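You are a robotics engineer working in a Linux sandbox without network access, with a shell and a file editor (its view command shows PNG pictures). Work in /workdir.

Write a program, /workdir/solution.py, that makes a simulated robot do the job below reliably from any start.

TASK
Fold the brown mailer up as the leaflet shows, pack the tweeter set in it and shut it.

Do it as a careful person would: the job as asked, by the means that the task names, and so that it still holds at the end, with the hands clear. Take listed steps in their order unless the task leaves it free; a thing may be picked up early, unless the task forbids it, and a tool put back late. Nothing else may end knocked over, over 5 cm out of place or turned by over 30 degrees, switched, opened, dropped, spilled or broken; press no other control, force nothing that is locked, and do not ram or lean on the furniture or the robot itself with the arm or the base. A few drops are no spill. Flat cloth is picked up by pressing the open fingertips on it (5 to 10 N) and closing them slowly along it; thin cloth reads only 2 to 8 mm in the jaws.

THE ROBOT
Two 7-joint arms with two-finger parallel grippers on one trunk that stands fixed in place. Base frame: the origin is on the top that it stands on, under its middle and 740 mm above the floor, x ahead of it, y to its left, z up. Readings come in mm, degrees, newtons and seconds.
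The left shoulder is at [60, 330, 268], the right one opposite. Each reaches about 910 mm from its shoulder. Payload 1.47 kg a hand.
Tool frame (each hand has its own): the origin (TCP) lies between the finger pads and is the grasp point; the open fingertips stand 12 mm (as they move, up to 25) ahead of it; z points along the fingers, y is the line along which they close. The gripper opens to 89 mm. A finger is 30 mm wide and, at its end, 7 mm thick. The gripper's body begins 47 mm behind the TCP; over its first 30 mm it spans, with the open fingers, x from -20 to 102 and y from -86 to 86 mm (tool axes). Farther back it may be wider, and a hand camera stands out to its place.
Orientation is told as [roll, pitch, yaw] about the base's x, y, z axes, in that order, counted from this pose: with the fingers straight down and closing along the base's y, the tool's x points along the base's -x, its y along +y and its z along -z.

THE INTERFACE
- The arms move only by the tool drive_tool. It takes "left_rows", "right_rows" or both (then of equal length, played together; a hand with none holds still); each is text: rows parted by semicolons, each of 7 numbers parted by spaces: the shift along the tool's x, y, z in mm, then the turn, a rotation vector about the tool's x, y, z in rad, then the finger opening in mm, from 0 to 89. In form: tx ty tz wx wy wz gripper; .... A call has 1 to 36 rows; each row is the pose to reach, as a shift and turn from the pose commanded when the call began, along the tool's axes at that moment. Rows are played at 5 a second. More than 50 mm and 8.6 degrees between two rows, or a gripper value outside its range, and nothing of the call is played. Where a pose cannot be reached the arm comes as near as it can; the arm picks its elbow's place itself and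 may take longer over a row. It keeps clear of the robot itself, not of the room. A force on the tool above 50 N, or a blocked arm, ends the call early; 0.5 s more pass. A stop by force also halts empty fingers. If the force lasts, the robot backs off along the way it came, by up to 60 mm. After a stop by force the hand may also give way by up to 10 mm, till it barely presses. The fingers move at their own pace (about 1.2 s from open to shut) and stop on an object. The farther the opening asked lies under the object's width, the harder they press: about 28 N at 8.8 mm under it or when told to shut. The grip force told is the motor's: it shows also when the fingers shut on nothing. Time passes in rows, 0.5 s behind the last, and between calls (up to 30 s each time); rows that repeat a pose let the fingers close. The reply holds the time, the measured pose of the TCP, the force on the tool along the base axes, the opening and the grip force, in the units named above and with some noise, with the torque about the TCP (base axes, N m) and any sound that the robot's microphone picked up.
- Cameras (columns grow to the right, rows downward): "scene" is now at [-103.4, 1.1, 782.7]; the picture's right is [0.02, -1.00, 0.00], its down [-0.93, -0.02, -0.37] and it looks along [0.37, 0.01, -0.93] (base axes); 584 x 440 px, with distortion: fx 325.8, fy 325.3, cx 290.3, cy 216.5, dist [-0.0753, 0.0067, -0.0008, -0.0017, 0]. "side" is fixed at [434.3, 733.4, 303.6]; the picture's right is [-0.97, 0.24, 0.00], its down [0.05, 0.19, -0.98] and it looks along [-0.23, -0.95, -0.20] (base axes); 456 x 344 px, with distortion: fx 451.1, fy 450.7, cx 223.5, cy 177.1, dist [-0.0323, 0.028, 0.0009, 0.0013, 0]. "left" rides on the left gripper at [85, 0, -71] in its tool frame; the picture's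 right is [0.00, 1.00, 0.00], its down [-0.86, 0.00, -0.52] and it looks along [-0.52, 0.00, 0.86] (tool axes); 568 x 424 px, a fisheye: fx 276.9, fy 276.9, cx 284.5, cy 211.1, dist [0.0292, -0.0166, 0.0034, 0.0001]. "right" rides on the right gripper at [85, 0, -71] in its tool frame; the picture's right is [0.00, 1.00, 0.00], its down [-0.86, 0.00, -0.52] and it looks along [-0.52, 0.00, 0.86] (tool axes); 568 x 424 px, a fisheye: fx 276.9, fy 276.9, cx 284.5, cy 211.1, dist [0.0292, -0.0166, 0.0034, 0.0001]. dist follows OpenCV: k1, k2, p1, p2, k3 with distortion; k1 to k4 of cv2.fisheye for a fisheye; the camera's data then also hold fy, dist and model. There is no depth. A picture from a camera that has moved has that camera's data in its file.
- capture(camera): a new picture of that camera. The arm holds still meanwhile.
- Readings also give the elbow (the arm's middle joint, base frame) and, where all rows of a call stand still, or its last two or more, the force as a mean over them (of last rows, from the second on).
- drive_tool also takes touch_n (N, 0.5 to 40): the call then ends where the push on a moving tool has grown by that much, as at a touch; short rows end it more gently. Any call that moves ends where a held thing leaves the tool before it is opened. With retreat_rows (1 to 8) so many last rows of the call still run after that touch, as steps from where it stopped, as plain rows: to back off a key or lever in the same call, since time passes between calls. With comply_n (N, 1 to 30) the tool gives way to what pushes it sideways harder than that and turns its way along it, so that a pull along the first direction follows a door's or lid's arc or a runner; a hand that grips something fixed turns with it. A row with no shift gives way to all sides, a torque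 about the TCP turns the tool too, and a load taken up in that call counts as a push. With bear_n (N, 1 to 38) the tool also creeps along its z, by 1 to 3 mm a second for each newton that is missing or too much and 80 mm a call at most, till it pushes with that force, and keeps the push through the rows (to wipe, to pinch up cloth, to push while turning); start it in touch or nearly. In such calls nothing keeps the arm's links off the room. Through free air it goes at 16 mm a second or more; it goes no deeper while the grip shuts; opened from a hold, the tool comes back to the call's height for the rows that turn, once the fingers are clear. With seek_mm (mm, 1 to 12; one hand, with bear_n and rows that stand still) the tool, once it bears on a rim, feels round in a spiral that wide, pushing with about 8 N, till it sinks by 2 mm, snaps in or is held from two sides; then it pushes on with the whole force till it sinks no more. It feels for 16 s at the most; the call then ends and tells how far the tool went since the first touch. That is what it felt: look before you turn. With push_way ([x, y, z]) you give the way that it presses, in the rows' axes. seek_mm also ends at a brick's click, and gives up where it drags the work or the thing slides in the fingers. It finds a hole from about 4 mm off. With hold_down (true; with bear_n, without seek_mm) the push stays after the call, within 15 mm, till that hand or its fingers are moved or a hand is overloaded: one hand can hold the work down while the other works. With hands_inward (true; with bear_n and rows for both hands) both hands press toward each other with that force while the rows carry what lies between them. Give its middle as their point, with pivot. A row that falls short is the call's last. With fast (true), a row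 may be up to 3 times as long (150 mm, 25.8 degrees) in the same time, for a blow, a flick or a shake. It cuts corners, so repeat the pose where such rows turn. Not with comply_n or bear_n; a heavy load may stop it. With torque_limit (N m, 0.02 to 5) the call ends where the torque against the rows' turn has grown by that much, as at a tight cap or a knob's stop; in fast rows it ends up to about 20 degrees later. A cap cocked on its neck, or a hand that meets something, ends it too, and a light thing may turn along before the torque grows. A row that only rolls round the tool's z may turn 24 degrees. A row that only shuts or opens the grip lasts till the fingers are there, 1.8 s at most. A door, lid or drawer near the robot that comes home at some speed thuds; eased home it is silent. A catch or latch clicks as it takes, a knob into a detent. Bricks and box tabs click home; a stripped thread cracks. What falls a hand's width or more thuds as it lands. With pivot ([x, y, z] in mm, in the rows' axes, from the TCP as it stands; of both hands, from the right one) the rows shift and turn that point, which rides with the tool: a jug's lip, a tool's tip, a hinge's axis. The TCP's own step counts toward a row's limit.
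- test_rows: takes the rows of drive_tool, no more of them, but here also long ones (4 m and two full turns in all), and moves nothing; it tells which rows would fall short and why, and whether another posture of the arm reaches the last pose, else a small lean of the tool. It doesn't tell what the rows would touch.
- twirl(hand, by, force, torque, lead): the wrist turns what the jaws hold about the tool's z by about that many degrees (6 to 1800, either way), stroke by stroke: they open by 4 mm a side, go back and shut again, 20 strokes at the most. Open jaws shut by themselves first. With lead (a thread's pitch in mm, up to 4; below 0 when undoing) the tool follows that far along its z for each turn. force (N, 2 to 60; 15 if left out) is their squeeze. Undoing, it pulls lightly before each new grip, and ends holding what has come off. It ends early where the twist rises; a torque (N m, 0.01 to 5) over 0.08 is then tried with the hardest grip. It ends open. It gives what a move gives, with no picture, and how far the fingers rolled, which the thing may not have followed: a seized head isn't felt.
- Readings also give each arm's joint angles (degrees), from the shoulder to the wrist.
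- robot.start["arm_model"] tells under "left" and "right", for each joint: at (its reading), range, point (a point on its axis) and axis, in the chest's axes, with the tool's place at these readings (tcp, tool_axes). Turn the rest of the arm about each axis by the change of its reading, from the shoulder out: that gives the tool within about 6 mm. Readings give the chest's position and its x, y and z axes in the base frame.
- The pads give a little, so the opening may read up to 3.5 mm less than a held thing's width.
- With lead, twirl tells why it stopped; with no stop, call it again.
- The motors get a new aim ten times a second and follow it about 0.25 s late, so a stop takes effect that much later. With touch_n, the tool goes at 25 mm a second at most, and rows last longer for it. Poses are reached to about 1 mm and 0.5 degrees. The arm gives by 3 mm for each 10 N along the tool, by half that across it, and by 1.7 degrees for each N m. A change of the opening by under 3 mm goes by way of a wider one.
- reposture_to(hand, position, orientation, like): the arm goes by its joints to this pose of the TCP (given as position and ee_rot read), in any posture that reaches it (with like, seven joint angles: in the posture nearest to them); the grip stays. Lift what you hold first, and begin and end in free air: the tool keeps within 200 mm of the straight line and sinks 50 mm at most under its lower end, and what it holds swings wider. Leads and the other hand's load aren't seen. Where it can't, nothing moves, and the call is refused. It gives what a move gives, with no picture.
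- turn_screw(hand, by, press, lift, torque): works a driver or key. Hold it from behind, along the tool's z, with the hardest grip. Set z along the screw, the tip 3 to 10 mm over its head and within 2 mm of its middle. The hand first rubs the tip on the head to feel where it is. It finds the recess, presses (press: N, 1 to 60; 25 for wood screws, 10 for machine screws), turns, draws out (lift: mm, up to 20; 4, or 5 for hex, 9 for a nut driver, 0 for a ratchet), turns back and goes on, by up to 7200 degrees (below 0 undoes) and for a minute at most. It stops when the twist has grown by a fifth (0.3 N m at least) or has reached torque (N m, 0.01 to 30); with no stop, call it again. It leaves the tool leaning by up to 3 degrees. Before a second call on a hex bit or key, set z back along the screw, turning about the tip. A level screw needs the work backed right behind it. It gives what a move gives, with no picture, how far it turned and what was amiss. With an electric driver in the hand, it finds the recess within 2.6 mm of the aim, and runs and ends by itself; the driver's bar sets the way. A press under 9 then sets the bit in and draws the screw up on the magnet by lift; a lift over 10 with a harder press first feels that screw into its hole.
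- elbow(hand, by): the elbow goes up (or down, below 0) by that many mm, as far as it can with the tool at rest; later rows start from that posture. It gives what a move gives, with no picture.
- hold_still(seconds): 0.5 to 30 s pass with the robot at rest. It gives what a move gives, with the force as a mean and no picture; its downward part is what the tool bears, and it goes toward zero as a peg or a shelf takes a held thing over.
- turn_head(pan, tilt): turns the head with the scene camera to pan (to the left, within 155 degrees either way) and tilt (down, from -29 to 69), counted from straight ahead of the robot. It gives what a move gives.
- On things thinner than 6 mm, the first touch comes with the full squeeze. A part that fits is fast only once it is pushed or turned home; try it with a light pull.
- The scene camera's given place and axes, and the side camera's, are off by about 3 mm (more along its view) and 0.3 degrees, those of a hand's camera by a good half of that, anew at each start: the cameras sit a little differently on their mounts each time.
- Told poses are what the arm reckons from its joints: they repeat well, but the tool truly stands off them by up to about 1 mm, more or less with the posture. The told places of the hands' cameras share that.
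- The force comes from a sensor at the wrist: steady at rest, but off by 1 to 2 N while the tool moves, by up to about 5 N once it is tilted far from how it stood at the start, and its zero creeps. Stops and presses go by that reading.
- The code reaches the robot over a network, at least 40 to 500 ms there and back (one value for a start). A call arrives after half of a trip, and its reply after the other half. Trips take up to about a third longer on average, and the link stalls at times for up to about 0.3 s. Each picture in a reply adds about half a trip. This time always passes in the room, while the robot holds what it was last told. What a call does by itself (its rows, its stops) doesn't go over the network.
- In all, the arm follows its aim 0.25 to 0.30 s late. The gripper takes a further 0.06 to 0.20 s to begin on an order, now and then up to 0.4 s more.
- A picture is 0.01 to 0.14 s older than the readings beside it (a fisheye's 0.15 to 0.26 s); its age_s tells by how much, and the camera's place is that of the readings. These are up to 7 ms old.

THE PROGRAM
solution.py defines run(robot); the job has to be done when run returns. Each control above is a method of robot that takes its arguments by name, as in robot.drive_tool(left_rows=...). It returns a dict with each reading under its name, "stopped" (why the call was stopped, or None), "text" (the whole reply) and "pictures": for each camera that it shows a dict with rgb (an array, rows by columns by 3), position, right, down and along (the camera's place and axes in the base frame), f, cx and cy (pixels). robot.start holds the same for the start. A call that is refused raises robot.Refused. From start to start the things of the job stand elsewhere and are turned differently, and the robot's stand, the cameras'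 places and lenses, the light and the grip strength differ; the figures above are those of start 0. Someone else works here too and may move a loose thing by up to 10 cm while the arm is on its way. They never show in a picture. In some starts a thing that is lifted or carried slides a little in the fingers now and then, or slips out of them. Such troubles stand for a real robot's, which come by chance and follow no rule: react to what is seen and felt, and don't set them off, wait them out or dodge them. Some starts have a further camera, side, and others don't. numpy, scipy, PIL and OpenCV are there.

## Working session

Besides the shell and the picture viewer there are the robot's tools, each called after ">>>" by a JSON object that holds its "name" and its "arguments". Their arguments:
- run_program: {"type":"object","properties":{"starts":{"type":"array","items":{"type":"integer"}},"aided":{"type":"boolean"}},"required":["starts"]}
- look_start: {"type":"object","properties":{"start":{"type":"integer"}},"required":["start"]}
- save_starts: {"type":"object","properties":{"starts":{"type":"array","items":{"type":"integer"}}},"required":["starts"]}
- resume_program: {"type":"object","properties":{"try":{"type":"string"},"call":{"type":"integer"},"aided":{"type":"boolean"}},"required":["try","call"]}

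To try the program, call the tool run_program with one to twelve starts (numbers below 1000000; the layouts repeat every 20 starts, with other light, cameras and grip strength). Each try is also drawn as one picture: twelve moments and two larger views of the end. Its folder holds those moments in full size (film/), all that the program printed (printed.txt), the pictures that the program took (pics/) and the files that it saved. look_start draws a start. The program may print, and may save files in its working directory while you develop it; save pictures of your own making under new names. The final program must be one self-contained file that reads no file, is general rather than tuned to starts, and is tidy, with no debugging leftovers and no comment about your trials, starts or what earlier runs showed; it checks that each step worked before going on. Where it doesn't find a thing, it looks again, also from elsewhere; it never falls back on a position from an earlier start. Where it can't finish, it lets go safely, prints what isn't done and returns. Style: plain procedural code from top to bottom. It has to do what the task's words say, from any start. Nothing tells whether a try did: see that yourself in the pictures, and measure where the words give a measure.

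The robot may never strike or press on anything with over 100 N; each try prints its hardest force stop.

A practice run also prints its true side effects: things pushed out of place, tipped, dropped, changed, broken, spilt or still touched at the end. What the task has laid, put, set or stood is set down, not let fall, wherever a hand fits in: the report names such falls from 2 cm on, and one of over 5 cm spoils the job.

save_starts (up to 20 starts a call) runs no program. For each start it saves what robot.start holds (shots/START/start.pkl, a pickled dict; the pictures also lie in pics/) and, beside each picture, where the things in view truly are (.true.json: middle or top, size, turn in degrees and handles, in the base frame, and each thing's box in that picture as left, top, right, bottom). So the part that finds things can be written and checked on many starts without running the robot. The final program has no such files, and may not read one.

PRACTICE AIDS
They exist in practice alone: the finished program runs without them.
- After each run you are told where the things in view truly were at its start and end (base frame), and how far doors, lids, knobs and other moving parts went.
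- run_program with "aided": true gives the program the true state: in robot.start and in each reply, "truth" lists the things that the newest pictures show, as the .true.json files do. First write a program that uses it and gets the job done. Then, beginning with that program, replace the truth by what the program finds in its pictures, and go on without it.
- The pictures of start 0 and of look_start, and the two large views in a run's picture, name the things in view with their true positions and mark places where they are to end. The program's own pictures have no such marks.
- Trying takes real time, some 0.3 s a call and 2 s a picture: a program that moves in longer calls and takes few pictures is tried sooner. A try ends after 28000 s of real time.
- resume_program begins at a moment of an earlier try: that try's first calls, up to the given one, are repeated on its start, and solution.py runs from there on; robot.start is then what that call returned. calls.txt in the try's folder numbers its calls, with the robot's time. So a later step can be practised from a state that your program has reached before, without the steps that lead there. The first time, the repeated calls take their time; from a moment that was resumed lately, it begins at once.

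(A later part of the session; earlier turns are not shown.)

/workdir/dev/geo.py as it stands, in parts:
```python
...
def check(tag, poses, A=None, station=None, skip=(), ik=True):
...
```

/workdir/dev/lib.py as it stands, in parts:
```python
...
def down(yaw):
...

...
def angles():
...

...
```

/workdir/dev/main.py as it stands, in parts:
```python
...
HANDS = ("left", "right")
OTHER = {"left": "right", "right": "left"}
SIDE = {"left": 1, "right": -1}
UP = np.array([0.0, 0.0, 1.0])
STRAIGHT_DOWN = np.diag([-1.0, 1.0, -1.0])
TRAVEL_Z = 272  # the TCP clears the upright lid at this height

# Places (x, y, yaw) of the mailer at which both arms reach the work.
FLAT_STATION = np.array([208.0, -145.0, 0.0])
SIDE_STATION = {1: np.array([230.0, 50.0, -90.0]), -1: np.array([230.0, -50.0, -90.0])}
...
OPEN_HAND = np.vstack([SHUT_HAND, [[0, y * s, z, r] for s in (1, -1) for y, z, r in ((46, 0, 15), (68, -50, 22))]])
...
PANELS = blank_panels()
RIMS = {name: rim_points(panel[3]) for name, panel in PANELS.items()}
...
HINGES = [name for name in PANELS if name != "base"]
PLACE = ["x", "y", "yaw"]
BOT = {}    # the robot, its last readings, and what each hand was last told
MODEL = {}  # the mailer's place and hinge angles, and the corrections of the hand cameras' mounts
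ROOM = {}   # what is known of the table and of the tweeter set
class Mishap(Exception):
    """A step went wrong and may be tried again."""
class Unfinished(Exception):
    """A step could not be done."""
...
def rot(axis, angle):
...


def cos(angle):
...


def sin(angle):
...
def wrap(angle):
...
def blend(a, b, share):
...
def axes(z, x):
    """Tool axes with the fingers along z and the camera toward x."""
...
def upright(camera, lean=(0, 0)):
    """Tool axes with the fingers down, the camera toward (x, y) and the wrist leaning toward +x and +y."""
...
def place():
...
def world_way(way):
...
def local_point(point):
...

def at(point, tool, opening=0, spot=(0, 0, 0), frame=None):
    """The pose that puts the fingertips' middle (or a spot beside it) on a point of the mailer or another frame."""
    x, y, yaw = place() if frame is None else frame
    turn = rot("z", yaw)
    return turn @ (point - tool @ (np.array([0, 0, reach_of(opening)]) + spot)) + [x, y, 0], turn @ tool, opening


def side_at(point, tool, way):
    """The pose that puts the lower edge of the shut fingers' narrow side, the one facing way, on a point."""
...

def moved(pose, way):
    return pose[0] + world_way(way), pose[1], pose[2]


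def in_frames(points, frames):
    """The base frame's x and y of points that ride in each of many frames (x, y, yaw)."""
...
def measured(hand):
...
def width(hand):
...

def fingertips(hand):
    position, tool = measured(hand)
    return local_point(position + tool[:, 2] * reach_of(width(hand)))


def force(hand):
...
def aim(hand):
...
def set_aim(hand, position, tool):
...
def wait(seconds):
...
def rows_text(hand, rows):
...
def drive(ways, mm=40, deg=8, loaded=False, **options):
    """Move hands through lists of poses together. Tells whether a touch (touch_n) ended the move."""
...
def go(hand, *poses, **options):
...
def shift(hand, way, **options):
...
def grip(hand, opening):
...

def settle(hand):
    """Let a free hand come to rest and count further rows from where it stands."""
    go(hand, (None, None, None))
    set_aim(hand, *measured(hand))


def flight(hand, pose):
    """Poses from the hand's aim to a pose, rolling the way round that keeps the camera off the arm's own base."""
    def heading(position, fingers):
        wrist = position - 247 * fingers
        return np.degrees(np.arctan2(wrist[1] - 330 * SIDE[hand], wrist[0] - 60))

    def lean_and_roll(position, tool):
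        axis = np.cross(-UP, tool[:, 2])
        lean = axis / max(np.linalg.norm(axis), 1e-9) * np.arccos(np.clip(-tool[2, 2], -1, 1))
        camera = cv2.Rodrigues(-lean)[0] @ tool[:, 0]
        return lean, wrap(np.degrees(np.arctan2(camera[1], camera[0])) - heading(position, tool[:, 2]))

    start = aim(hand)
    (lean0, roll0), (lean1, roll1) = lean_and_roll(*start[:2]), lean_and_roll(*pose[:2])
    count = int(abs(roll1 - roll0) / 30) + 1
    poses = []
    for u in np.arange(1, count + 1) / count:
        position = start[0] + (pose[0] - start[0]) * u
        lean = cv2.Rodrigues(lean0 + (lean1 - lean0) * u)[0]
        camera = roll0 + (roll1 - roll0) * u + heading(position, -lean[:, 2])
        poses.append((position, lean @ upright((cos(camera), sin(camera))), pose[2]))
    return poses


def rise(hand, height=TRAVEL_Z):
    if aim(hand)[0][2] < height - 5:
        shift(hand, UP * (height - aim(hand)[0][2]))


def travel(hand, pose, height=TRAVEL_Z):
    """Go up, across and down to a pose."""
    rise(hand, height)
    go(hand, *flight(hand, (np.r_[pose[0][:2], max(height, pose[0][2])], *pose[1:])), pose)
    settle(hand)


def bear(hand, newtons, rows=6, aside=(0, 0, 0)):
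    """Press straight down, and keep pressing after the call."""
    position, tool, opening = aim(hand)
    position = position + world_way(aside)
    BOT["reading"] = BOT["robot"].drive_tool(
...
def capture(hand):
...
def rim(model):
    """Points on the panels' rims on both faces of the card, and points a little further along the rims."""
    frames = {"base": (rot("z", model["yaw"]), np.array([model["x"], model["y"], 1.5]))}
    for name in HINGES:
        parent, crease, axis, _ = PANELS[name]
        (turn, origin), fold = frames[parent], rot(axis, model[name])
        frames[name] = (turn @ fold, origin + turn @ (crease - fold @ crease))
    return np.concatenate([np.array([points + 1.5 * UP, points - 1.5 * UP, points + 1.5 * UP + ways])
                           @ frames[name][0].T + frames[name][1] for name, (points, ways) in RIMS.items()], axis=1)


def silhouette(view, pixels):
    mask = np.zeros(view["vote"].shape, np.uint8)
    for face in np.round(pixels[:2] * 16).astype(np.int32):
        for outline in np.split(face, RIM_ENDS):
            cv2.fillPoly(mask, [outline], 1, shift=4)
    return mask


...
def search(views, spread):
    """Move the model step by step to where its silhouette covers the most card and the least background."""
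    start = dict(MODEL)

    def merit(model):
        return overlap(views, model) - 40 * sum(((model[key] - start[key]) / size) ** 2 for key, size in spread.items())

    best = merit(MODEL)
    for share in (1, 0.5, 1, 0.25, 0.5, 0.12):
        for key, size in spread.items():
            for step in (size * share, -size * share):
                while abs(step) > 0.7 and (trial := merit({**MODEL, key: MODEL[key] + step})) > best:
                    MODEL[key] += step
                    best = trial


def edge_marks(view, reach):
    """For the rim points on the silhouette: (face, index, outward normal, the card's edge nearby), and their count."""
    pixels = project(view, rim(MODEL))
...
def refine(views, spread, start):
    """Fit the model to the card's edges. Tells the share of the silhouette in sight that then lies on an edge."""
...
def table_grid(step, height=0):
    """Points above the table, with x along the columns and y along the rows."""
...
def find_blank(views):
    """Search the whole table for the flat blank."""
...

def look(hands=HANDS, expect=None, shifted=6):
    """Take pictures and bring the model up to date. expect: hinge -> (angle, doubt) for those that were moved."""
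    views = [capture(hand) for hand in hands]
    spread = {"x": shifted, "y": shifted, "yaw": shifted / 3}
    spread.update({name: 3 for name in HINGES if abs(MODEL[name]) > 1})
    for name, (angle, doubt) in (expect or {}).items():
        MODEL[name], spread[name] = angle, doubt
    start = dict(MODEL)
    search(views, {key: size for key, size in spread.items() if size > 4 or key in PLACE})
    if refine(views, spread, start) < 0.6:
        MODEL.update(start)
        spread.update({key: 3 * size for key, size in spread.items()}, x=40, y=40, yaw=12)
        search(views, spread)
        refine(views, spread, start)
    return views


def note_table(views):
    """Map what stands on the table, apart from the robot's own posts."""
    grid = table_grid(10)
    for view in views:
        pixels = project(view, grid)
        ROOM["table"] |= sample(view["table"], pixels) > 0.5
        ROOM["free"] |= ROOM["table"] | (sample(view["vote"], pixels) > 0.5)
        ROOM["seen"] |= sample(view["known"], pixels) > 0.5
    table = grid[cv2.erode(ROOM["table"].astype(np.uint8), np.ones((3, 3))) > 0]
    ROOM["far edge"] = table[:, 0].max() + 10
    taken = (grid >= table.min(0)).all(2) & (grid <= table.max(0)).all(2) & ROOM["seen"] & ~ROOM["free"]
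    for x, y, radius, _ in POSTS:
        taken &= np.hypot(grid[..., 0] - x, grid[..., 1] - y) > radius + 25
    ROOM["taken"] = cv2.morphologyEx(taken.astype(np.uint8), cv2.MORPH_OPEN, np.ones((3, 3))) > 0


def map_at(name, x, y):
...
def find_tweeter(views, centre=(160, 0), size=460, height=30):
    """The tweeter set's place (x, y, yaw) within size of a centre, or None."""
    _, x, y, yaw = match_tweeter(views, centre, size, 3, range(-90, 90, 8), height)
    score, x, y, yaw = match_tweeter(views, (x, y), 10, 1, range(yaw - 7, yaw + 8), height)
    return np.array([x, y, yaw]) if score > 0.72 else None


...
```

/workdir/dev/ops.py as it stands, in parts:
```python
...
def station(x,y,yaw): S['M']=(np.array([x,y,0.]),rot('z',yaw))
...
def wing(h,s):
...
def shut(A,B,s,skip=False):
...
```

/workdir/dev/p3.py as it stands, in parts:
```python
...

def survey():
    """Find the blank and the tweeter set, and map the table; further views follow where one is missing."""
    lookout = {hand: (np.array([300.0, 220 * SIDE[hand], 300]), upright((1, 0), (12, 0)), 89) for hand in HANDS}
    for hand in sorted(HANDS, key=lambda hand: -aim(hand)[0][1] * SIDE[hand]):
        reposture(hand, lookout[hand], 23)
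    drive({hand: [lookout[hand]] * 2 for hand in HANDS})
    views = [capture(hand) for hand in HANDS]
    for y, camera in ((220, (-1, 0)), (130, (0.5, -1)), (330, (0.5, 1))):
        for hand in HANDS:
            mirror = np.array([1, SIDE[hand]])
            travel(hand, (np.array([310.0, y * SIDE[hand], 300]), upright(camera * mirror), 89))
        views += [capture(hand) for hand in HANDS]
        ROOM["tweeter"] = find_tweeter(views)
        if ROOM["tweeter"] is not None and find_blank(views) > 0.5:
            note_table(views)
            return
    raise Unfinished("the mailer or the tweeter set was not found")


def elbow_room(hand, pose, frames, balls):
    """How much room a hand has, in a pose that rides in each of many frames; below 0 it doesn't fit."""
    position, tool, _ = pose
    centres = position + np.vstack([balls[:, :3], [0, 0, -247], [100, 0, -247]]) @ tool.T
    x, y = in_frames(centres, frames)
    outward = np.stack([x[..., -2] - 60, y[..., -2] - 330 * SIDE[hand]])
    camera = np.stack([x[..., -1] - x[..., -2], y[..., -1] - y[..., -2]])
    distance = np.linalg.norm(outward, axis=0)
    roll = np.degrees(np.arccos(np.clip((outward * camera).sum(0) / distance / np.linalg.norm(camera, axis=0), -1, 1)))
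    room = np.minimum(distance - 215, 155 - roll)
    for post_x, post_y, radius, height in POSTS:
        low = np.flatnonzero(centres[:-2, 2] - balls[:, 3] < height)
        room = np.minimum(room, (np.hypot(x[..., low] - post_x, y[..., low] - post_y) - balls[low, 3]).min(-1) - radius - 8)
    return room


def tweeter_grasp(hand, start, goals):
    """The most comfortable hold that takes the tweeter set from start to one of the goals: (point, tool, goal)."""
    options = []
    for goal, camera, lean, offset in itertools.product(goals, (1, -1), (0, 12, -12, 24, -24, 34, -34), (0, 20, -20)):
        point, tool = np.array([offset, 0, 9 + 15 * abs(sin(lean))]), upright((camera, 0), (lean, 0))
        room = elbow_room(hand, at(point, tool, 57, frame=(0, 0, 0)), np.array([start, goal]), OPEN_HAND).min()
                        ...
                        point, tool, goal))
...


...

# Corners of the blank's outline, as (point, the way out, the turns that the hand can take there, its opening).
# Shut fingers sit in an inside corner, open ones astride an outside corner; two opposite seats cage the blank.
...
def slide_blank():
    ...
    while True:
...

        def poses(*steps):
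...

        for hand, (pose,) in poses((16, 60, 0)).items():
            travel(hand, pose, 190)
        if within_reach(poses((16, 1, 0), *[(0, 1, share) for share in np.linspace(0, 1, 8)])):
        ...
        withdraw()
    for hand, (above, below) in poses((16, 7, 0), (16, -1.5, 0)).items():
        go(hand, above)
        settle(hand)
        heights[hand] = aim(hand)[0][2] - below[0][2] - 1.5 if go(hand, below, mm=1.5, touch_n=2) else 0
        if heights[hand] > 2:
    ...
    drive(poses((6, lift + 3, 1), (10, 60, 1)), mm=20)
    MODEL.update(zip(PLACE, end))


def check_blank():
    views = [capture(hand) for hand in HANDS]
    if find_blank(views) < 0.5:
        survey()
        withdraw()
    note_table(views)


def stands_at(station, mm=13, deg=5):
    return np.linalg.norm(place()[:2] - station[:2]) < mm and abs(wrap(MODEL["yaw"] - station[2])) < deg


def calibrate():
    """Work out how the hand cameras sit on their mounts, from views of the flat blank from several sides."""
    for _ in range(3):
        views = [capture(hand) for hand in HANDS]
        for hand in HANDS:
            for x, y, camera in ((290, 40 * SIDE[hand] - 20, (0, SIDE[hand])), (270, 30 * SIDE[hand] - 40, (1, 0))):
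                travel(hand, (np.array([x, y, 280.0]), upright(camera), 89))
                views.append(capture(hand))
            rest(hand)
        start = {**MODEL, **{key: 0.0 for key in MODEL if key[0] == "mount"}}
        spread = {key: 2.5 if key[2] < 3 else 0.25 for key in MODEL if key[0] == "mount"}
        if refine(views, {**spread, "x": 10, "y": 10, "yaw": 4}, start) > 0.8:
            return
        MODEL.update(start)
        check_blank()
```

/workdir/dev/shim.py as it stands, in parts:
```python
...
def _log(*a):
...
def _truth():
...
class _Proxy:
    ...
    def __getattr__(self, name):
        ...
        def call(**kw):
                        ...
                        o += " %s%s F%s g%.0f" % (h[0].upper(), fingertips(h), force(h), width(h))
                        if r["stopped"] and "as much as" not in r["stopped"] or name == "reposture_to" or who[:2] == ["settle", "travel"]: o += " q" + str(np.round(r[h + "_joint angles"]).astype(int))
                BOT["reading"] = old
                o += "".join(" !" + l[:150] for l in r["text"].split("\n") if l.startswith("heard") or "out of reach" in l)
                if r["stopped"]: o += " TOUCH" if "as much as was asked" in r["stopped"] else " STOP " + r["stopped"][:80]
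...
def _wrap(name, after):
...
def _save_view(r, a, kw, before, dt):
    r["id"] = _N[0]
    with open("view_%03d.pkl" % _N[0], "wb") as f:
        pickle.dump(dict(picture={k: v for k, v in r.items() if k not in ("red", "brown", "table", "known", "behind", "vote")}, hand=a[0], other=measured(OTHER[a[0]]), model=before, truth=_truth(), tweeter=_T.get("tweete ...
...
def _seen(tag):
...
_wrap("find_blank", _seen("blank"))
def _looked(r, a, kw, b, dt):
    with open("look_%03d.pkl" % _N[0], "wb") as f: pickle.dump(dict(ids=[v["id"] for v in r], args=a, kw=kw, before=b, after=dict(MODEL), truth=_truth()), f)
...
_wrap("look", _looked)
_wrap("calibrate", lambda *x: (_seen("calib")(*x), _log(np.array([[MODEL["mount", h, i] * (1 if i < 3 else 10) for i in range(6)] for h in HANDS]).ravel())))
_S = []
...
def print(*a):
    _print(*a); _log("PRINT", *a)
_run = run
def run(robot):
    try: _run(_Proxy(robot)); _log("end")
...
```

View /workdir/v.png

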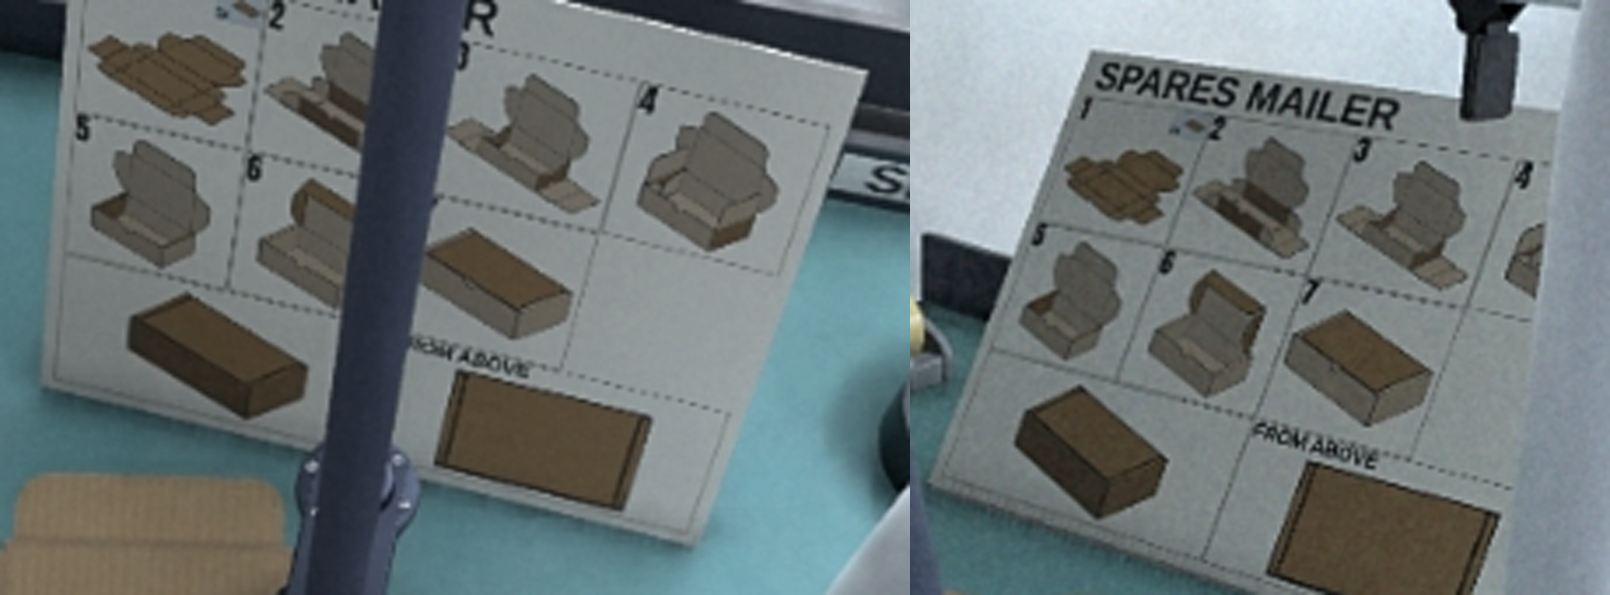

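```bash
cd /workdir && python3 - <<'E'
s=open('dev/p1.py').read()
s=s.replace('''def at(point, tool, opening=0''','''def panel_frames(model):
    """The turn and shift that take each panel from the flat blank to its place in the mailer's frame."""
    frames = {"base": (np.eye(3), 1.5 * UP)}
    for name in HINGES:
        parent, crease, axis, _ = PANELS[name]
        (turn, origin), fold = frames[parent], rot(axis, model[name])
        frames[name] = (turn @ fold, origin + turn @ (crease - fold @ crease))
    return frames


def on_panel(name, x, y):
    """Where a point of the flat blank is now, in the mailer's frame."""
    turn, origin = panel_frames(MODEL)[name]
    return turn @ [x, y, 0] + origin


def stands_at(station, mm=13, deg=5):
    return np.linalg.norm(place()[:2] - station[:2]) < mm and abs(wrap(MODEL["yaw"] - station[2])) < deg


def at(point, tool, opening=0''')
s=s.replace('''def moved(pose, way):''','''def pinch_at(point, tool, opening, frame=None):
    """The pose, at an opening, from which the fingertips shut on a point."""
    return at(point, tool, frame=frame)[:2] + (opening,)


def moved(pose, way):''')
a=s.index('def flight(')
s=s[:a]+'''def flight(hand, pose):
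    """Poses from the hand's aim to a pose that keep the wrist and the camera off the arm's own base."""
    def outward(position, fingers):
        return (position - 247 * fingers)[:2] - [60, 330 * SIDE[hand]]

    def heading(way):
        return np.degrees(np.arctan2(way[1], way[0]))

    def lean_and_roll(position, tool):
        axis = np.cross(-UP, tool[:, 2])
        lean = axis / max(np.linalg.norm(axis), 1e-9) * np.arccos(np.clip(-tool[2, 2], -1, 1))
        return lean, wrap(heading(cv2.Rodrigues(-lean)[0] @ tool[:, 0]) - heading(outward(position, tool[:, 2])))

    start = aim(hand)
    (lean0, roll0), (lean1, roll1) = lean_and_roll(*start[:2]), lean_and_roll(*pose[:2])
    count = int(max(abs(roll1 - roll0) / 31, np.linalg.norm(pose[0] - start[0]) / 78)) + 1
    poses = []
    for u in np.arange(1, count) / count:
        position = start[0] + (pose[0] - start[0]) * u
        lean = cv2.Rodrigues(lean0 + (lean1 - lean0) * u)[0]
        out = outward(position, -lean[:, 2])
        position[:2] += out * max(0, 225 / np.linalg.norm(out) - 1)
        camera = roll0 + (roll1 - roll0) * u + heading(out)
        poses.append((position, lean @ upright((cos(camera), sin(camera))), pose[2]))
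    return poses + [pose]


def travel(hand, pose, height=TRAVEL_Z):
    """Go up, across and down to a pose."""
    position, tool, opening = aim(hand)
    top = (np.r_[position[:2], max(height, position[2])], tool, opening)
    go(hand, top, *flight(hand, top, (np.r_[pose[0][:2], max(height, pose[0][2])], *pose[1:])), pose, pose)
    set_aim(hand, *measured(hand))


def come_in(hand, pose, offset, height=TRAVEL_Z):
    """Travel to an offset from a pose and go the rest of the way with care."""
    travel(hand, moved(pose, offset), height)
    if go(hand, pose, mm=5, touch_n=7):
        raise Mishap("the %s hand met something on its way in" % hand)


def bear(hand, newtons, rows=6, aside=(0, 0, 0)):
    """Press straight down, and keep pressing after the call."""
    position, tool, opening = aim(hand)
    position = position + world_way(aside)
    BOT["holder"] = hand
    BOT["reading"] = BOT["robot"].drive_tool(
        **{hand + "_rows": rows_text(hand, [(position, tool, opening)] * rows)},
        bear_n=newtons, hold_down=True, push_way=[float(v) for v in tool.T @ -UP])
    set_aim(hand, np.r_[position[:2], measured(hand)[0][2] - 0.3 * newtons], tool)


def reposture(hand, pose, joints):
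    """Go to a pose by the joints, into the posture nearest to these angles."""
    position, tool, _ = pose
    BOT["reading"] = BOT["robot"].reposture_to(
        hand=hand, position=[float(v) for v in position], like=joints,
        orientation=[float(v) for v in Rotation.from_matrix(tool @ STRAIGHT_DOWN).as_euler("xyz", degrees=True)])
    set_aim(hand, *measured(hand))


def rest(hand):
    """Take a hand to its place beside the work, from where its camera sees it, with the elbow turned inward."""
    pose = (np.array([290.0, 235 * SIDE[hand], 280]), upright((0, SIDE[hand])), 89)
    if np.linalg.norm(aim(hand)[0] - pose[0]) > 5:
        try:
            travel(hand, pose)
        except Mishap:
            reposture(hand, pose, REST_JOINTS)
    if abs(BOT["reading"][hand + "_joint angles"][2] - REST_JOINTS[2]) > 16:
        reposture(hand, pose, REST_JOINTS)


def release(hand):
    """Take a hand off the work. What it carries is set down first, and what it pinches is let go."""
    if BOT["holder"] == hand:
        BOT["holder"] = None
    if aim(hand)[2] + 1.5 < width(hand):
        if carrying(hand):
            shift(hand, -UP * (aim(hand)[0][2] - 22), mm=4, touch_n=4)
        grip(hand, min(89, width(hand) + 27))
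    position, tool, _ = aim(hand)
    if position[2] < TRAVEL_Z - 30:
        away = position - tool[:, 2] * 25
        go(hand, (away, None, None), mm=12)
        go(hand, (np.r_[away[:2], TRAVEL_Z], None, None), (None, None, None))
        set_aim(hand, *measured(hand))


def withdraw():
    """Bring both hands to rest: the one that holds the mailer down lets go last."""
    for hand in sorted(HANDS, key=lambda hand: hand == BOT["holder"]):
        release(hand)
    for hand in sorted(HANDS, key=lambda hand: -aim(hand)[0][1] * SIDE[hand]):
        rest(hand)


'''
s=s.replace("def flight(hand, pose):\n    \"\"\"Poses from the hand's aim to a pose that","def flight(hand, start, pose):\n    \"\"\"Poses from a start to a pose that").replace("    start = aim(hand)\n    (lean0","    (lean0")
s=s.replace('''def fingertips(hand):''','''def carrying(hand):
    return aim(hand)[2] < 45 and 50 < width(hand) < 61


def clicked():
    return any(line.startswith("heard") and "click" in line for line in BOT["reading"]["text"].splitlines())


def fingertips(hand):''')
s=s.replace('''TRAVEL_Z = 272  # the TCP clears the upright lid at this height
''','''TRAVEL_Z = 272  # the TCP clears the upright lid at this height
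REST_JOINTS = [-22, -55, 34, 146, 28, 88, 82]
''')
s=s.replace('''def settle(hand):
    """Let a free hand come to rest and count further rows from where it stands."""
    go(hand, (None, None, None))
    set_aim(hand, *measured(hand))


''','')
open('dev/p1.py','w').write(s)

s=open('dev/p2.py').read()
a=s.index('    frames = {"base": (rot'); b=s.index('def silhouette')
s=s[:a]+'''    frames = panel_frames(model)
    points = np.concatenate([np.array([points + 1.5 * UP, points - 1.5 * UP, points + 1.5 * UP + ways])
                             @ frames[name][0].T + frames[name][1] for name, (points, ways) in RIMS.items()], axis=1)
    return points @ rot("z", model["yaw"]).T + [model["x"], model["y"], 0]


'''+s[b:]
s=s.replace('''                    best = trial


''','''                    best = trial
    return best


''')
a=s.index('def look('); b=s.index('def note_table')
s=s[:a]+'''def fit(views, outcome):
    """Bring the model up to date. outcome gives the angles expected of the hinges that were worked."""
    before = dict(MODEL)
    loose = {"x": 8, "y": 8, "yaw": 3, **dict.fromkeys(outcome, 12)}
    options = []
    for share in (1, 0.6, 0.25, 0) if outcome else (0,):
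        start = {**before, **{name: before[name] + (angle - before[name]) * share for name, angle in outcome.items()}}
        MODEL.update(start)
        options.append((search(views, loose) + 150 * share, start, dict(MODEL)))
    _, start, best = max(options, key=lambda option: option[0])
    MODEL.update(best)
    spread = {**{name: 4 for name in HINGES if abs(MODEL[name]) > 1}, **loose}
    if refine(views, spread, start) > 0.6:
        return True
    MODEL.update(start)
    spread = {**{key: 3 * size for key, size in spread.items()}, "x": 40, "y": 40, "yaw": 12}
    search(views, spread)
    return refine(views, spread, start) > 0.45


def look(outcome=None):
    """Look at the mailer with the hand that isn't holding it, or else with both hands from their rests."""
    if holder := BOT["holder"]:
        hand = OTHER[holder]
        position, tool, opening = aim(hand)
        if position[2] < TRAVEL_Z:
            camera = tool[:2, 0] / np.linalg.norm(tool[:2, 0])
            above = place()[:2] + [0, 140 * SIDE[hand]] + 25 * camera
            travel(hand, (np.array([*above, TRAVEL_Z + 3]), upright(camera), opening))
        before = dict(MODEL)
        if fit([capture(hand)], outcome or {}):
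            return
        MODEL.update(before)
    withdraw()
    fit([capture(hand) for hand in HANDS], outcome or {})
    if holder:
        raise Mishap("the mailer couldn't be made out beside the hand that held it")


'''+s[b:]
s=s.replace("score > 0.72","score > 0.65")
open('dev/p2.py','w').write(s)

s=open('dev/p3.py').read()
a=s.index('def survey'); b=s.index('def elbow_room')
s=s[:a]+'''def lookout(hand):
    """The pose from which a hand's camera sees its own half of the table."""
    return np.array([300.0, 240 * SIDE[hand], 300]), upright((1, 0), (12, 0)), 89


def survey():
    """Find the blank and the tweeter set, and map the table; further views follow where one is missing."""
    for hand in sorted(HANDS, key=lambda hand: -aim(hand)[0][1] * SIDE[hand]):
        reposture(hand, lookout(hand), [3, -30, 16, 135, 10, 85, 10])
    drive({hand: [lookout(hand)] * 2 for hand in HANDS})
    views = [capture(hand) for hand in HANDS]
    withdraw()
    for y, camera in ((0, None), (130, (0.5, -1)), (300, (-0.6, 1))):
        for hand in HANDS if camera else ():
            travel(hand, (np.array([320.0, y * SIDE[hand], 300]), upright((camera[0], camera[1] * SIDE[hand])), 89))
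        views += [capture(hand) for hand in HANDS]
        ROOM["tweeter"] = find_tweeter(views)
        if ROOM["tweeter"] is not None and find_blank(views) > 0.5:
            note_table(views)
            withdraw()
            return
    raise Unfinished("finding the mailer and the tweeter set")


'''+s[b:]
a=s.index('def tweeter_grasp'); b=s.index('# Corners of the blank')
s=s[:a]+'''def tweeter_grasp(hand, start, routes):
    """The most comfortable hold that takes the tweeter set from start along one of the routes: (point, tool, route)."""
    options = []
    for route, camera, lean, offset in itertools.product(routes, (1, -1), (0, 12, -12, 24, -24, 34, -34), (0, 20, -20)):
        point, tool = np.array([offset, 0, 9 + 15 * abs(sin(lean))]), upright((camera, 0), (lean, 0))
        room = elbow_room(hand, at(point, tool, 57, frame=(0, 0, 0)), np.array([start, *route]), OPEN_HAND).min()
        options.append((min(room, 10) * 3 - abs(lean) / 3 - abs(offset) / 2 - abs(wrap(route[-1][2] - start[2])) / 60,
                        point, tool, route))
    return max(options, key=lambda option: option[0])[1:]


def holding_pose(point, tool, frame, height, opening=35):
    return at(point + height * UP, tool, 57, frame=frame)[:2] + (opening,)


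def spot_tweeter(hand, height=30):
    """Look for the tweeter set under a hand."""
    last = ROOM["tweeter"]
    seen = find_tweeter([capture(hand)], last[:2], 130, height)
    if seen is None:
        raise Mishap("the tweeter set is out of sight")
    seen[2] = last[2] + wrap(2 * (seen[2] - last[2])) / 2
    ROOM["tweeter"] = seen
    return np.linalg.norm(seen - last)


def take_tweeter(hand, routes):
    """Grip the tweeter set after a last look from just above it, and lift it a little. Gives (point, tool, route)."""
    for _ in range(4):
        point, tool, route = tweeter_grasp(hand, ROOM["tweeter"], routes)
        hover = holding_pose(point, tool, ROOM["tweeter"], 75, 82)
        travel(hand, hover, TRAVEL_Z if np.linalg.norm(hover[0] - aim(hand)[0]) > 130 else hover[0][2])
        if spot_tweeter(hand) < 10:
            break
    if go(hand, *[holding_pose(point, tool, ROOM["tweeter"], height, 82) for height in (55, 0)], mm=5, touch_n=6):
        raise Mishap("the fingers came down on the tweeter set")
    grip(hand, 35)
    shift(hand, 10 * UP, mm=5, loaded=True)
    if not carrying(hand):
        raise Mishap("the fingers missed the tweeter set")
    return point, tool, route


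def set_down(hand, point, tool, frame, opening):
    """Lower the held tweeter set till it stands, and let go. Tells whether it got down."""
    ROOM["tweeter"] = np.array(frame)
    floor = holding_pose(point, tool, frame, -4)
    go(hand, floor, mm=4, touch_n=4, loaded=True)
    if aim(hand)[0][2] > floor[0][2] + 24:
        return False
    grip(hand, opening)
    shift(hand, 75 * UP, mm=20)
    return True


def parking_place(hand):
    """A place for the tweeter set on a hand's side, clear of the work and of other things."""
    outline = np.array(list(itertools.product(range(-50, 51, 25), (-25, 0, 25))))
    places = np.array([(x, y * SIDE[hand], 0.0) for y in (345, 375, 405) for x in (240, 225, 210)])
    x, y = in_frames(outline, places)
    beside_tweeter = np.hypot(x - ROOM["tweeter"][0], y - ROOM["tweeter"][1]) < 110
    return places[np.argmax((map_at("table", x, y) | beside_tweeter & (x < ROOM["far edge"])).mean(1))]


def park_tweeter():
    """Move the tweeter set out of the way, just above the table."""
    hand = ROOM["packer"]
    spot = parking_place(hand)
    point, tool, (goal,) = take_tweeter(hand, [[spot], [spot + [0, 0, 180]]])
    go(hand, *flight(hand, aim(hand), holding_pose(point, tool, goal, 10)), mm=20, deg=6, loaded=True)
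    set_down(hand, point, tool, goal, 85)
    spot_tweeter(hand)


def tweeter_parked():
    x, y, yaw = ROOM["tweeter"]
    return y * SIDE[ROOM["packer"]] - 68 * abs(sin(yaw)) > 322 and 190 < x < 270


def check_tweeter():
    """Find the tweeter set again, near its last place or else anywhere."""
    withdraw()
    views = []
    for _ in range(2):
        views += [capture(hand) for hand in HANDS]
        for centre, size in ((ROOM["tweeter"][:2], 130), ((160, 0), 460)):
            seen = find_tweeter(views, centre, size)
            if seen is not None:
                ROOM["tweeter"] = seen
                withdraw()
                return
        for hand in HANDS:
            travel(hand, lookout(hand))
    raise Unfinished("finding the tweeter set again")


'''+s[b:]
s=s.replace('''        for hand, (pose,) in poses((16, 60, 0)).items():
            travel(hand, pose, 190)''','''        for hand, (pose,) in poses((16, 45, 0)).items():
            travel(hand, pose, 190)''')
s=s.replace('''    for hand, (above, below) in poses((16, 7, 0), (16, -1.5, 0)).items():
        go(hand, above)
        settle(hand)
        heights''','''    drive(poses((16, 8, 0), (16, 8, 0)), mm=20)
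    for hand, (below,) in poses((16, -1.5, 0)).items():
        heights''')
s=s.replace('''    MODEL.update(zip(PLACE, end))
''','''    check_blank()
''')
a=s.index('def check_blank')
s=s[:a]+'''def check_blank():
    withdraw()
    views = [capture(hand) for hand in HANDS]
    if find_blank(views) < 0.5:
        survey()
    note_table(views)
    return views


def calibrate():
    """Work out how the hand cameras sit on their mounts, from views of the flat blank from several sides."""
    for _ in range(3):
        views = check_blank()
        for hand in HANDS:
            for x, y, camera in ((275, 30 * SIDE[hand] - 40, (1, 0)), (215, 40 * SIDE[hand] - 40, (-1, 0))):
                travel(hand, (np.array([x, y, 280.0]), upright(camera), 89))
                views.append(capture(hand))
            rest(hand)
        start = {**MODEL, **{key: 0.0 for key in MODEL if key[0] == "mount"}}
        spread = {key: 2.5 if key[2] < 3 else 0.25 for key in MODEL if key[0] == "mount"}
        if refine(views, {**spread, "x": 10, "y": 10, "yaw": 4}, start) > 0.8:
            return
        MODEL.update(start)


'''
open('dev/p3.py','w').write(s)
E
cat > dev/p4.py <<'E'
# ---------------------------------------------------------------- holding and moving the mailer

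def worker(s):
    """The hand that works on a side of the mailer at the side stations."""
    return "right" if s > 0 else "left"


def hold_down(hand, point, tool, newtons, opening=0):
    """Press a panel on the table, without pushing it sideways, and look where that left the mailer."""
    withdraw()
    come_in(hand, at([*point, 14], tool, opening), 45 * UP)
    zero = force(hand)
    if not go(hand, at([*point, -3], tool, opening), mm=2, touch_n=3):
        raise Mishap("there was nothing under the fingers")
    bear(hand, newtons, 8)
    for _ in range(3):
        sideways = (force(hand) - zero) * [1, 1, 0]
        if np.linalg.norm(sideways) < 1.2:
            break
        bear(hand, newtons, 4, 0.6 * sideways)
    look()
    if np.linalg.norm(fingertips(hand)[:2] - point) > 12:
        raise Mishap("the mailer isn't where it was")


def hold_base(s):
    """Bring a side of the mailer within reach of its worker, and press the base down with the other hand."""
    hand = OTHER[worker(s)]
    if BOT["holder"] != hand or not stands_at(SIDE_STATION[s], 22, 9):
        bring_to(SIDE_STATION[s])
        hold_down(hand, (-58 * s, -11), upright((-s, 0), (-10 * s, 0)), 28, 32)


def pinch(hand):
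    grip(hand, 0)
    if not 1.5 < width(hand) < 6:
        raise Mishap("the %s hand's fingers missed the card" % hand)


def front_pose(hand, opening, frame=None):
    s = -SIDE[hand]
    return pinch_at(on_panel("front", 45 * s, -85), upright((s, 0), (8 * s, 0)), opening, frame)


def pinch_front(hand):
    withdraw()
    come_in(hand, front_pose(hand, 34), 42 * UP)
    pinch(hand)


def hold_front(hand):
    """Keep the box still by its front wall."""
    if BOT["holder"] != hand or width(hand) > 6:
        pinch_front(hand)
        bear(hand, 8)
        look()


def bring_to(station):
    """Slide the mailer to a station by its front wall."""
    if stands_at(station):
        return
    pinch_front("right")
    frames = np.linspace(place(), station, 10)[1:]
    try:
        go("right", *[moved(front_pose("right", 0, frame), 0.5 * UP) for frame in frames], mm=15, deg=4, loaded=True)
    finally:
        reached = [np.linalg.norm(front_pose("right", 0, frame)[0] - aim("right")[0]) for frame in frames]
        MODEL.update(zip(PLACE, frames[np.argmin(reached)]))
    withdraw()


# ---------------------------------------------------------------- the front and back walls

def touch_table(hand, edge, way, tool):
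    """Set the fingers' narrow side down just off an edge, a hair above the table. Gives the force at rest."""
    outside = edge - 8 * way
    come_in(hand, side_at(outside + 7 * UP, tool, way[:2]), 20 * UP)
    zero = force(hand)
    go(hand, side_at(outside - 1.5 * UP, tool, way[:2]), mm=1, touch_n=2)
    position, tool, _ = aim(hand)
    if fingertips(hand)[2] > 2.3 + np.abs(tool[2, :2]) @ [15, 7]:
        raise Mishap("the fingers came down on the card")
    shift(hand, 0.3 * UP)
    return zero


def press_edge(hand, way, newtons, zero):
    """Go ahead till the fingers push on an edge with about this force."""
    shift(hand, 15 * way, mm=1, touch_n=3)
    for _ in range(6):
        push = (zero - force(hand)) @ way
        if push > 0.85 * newtons:
            return
        go(hand, *[moved(aim(hand), way * min(5, (newtons - push) / 2.8))] * 2)
    raise Mishap("the fingers found no edge to push on")


def fold_edge(hand, hinge, edge, way, length, tools, top, dwell):
    """Fold a flat panel over to top degrees by its free edge, which friction alone lifts off the table."""
    edge, way = np.array([*edge, 0.0]), np.array([*way, 0.0])
    crease = edge + length * way + 1.5 * UP

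    def push(angle):
        if angle < 90:
            ahead, height = np.interp(angle, [20, 60], [3, 0.5]) - length * cos(angle), length * sin(angle) - 10
        else:
            ahead, height = 0.5 * sin(angle) - (length - 10) * cos(angle), (length - 10) * sin(angle) - 1.5 * cos(angle)
        return side_at(crease + ahead * way + height * UP, blend(*tools, np.interp(angle, [50, 100], [0, 1])), way[:2])

    if MODEL[hinge] < 15:
        zero = touch_table(hand, edge, way, tools[0])
        low = aim(hand)
        press_edge(hand, way, 18, zero)
        go(hand, *[moved(aim(hand), length * ((1 - cos(a)) * way + sin(a) * UP)) for a in (8, 16, 24, 30)])
        go(hand, moved(low, 15 * UP), low)
        press_edge(hand, way, 9, zero)
    else:
        come_in(hand, moved(push(max(MODEL[hinge], 20)), -12 * way), 25 * UP)
    go(hand, *[push(a) for a in (20, 26, 33, 40, *range(50, top, 10), top, top) if a > MODEL[hinge]])
    if dwell:
        wait(dwell)
    back = top / 2 - 15
    go(hand, *[push(a) for a in np.arange(top, back, -12)], push(back), moved(push(back), 10 * (UP - way)))


def fold_front():
    hold_down("left", (42, 40), upright((1, 0), (0, 25)), 30)
    tools = upright((0, -1), (10, 0)), upright((0, -1), (15, -10))
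    fold_edge("right", "front", (42, -109.7), (0, 1), 53.2, tools, 158, 9)
    withdraw()


def raise_flap():
    """Stand the tuck flap up, as a handle for the lid."""
    bring_to(FLAT_STATION)
    hold_down("right", (10, 150), upright((1, 0), (0, -22)), 30)
    tools = upright((0, 1), (12, 0)), upright((0, 1), (15, 5))
    fold_edge("left", "flap", (10, 265), (0, -1), 45.8, tools, 120, 0)
    withdraw()


def raise_back():
    """Swing the lid over by the tuck flap, so that the back wall stays about two thirds up."""
    def pose(angle, slope, opening=0, depth=20):
        radius = np.interp(angle, [90, 114], [162.7, 161])
        along = np.array([0, cos(slope), sin(slope)])
        point = np.array([0, 56.5 + radius * cos(angle), 1.5 + radius * sin(angle)]) + depth * along
        return pinch_at(point, axes(-along, [-1, 0, 0]), opening)

    def swing(angles):
        go("left", *[pose(a, np.interp(a, [0, 105, 150], [70, 80, 105])) for a in angles if a > start])

    bring_to(FLAT_STATION)
    hold_down("right", (78, -15), upright((0, -1), (35, -5)), 25)
    start = MODEL["back"] + 0.67 * MODEL["lid"]
    slope = np.clip(MODEL["back"] + MODEL["lid"] + MODEL["flap"] + 5, 62, 105)
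    come_in("left", pose(start, slope, 44), 45 * np.array([0, cos(slope), sin(slope)]))
    pinch("left")
    swing(range(5, 106, 5))
    BOT["holder"] = None
    go("right", moved(aim("right"), 25 * UP), mm=10)
    shift("right", [110, -90, 110])
    swing(range(110, 151, 4))
    go("left", *[pose(a, np.interp(a, [82, 148], [82, 105])) for a in range(148, 81, -6)])
    grip("left", 40)
    go("left", pose(82, 82, 40, 90))
    withdraw()


def press_back(s):
    """Lay the lid forward and press the back wall far over, so that it springs back to upright."""
    hand, tool = OTHER[worker(s)], upright((-s, 0), (-8 * s, 5))

    def lead(y, z):
        return at([30 * s, y + 7, z + 1], tool)

    def behind(angle, distance):
        wall, lid = min(distance, 53), max(distance - 53, 0)
        return lead(56.5 + wall * cos(angle) + lid * cos(angle + 5) + 1.5 * sin(angle),
                    1.5 + wall * sin(angle) + lid * sin(angle + 5) - 1.5 * cos(angle))

    bring_to(SIDE_STATION[s])
    hold_down(worker(s), (170 * s, 0), upright((s, 0), (10 * s, 0)), 25, 70)
    _, y, z = on_panel("flap", 0, 265)
    come_in(hand, lead(y + 14, z - 35), 45 * UP)
    go(hand, behind(85, 165), *[behind(*spot) for spot in (
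        (95, 148), (110, 145), (118, 125), (125, 100), (130, 70), (134, 52), (138, 46), (145, 44), (152, 42),
        (160, 41), (160, 41))], mm=12)
    wait(9)
    go(hand, *[behind(*spot) for spot in ((150, 43), (136, 48), (125, 100), (110, 145), (95, 148), (80, 148))],
       lead(100, 160), lead(100, 245), mm=15)
    withdraw()


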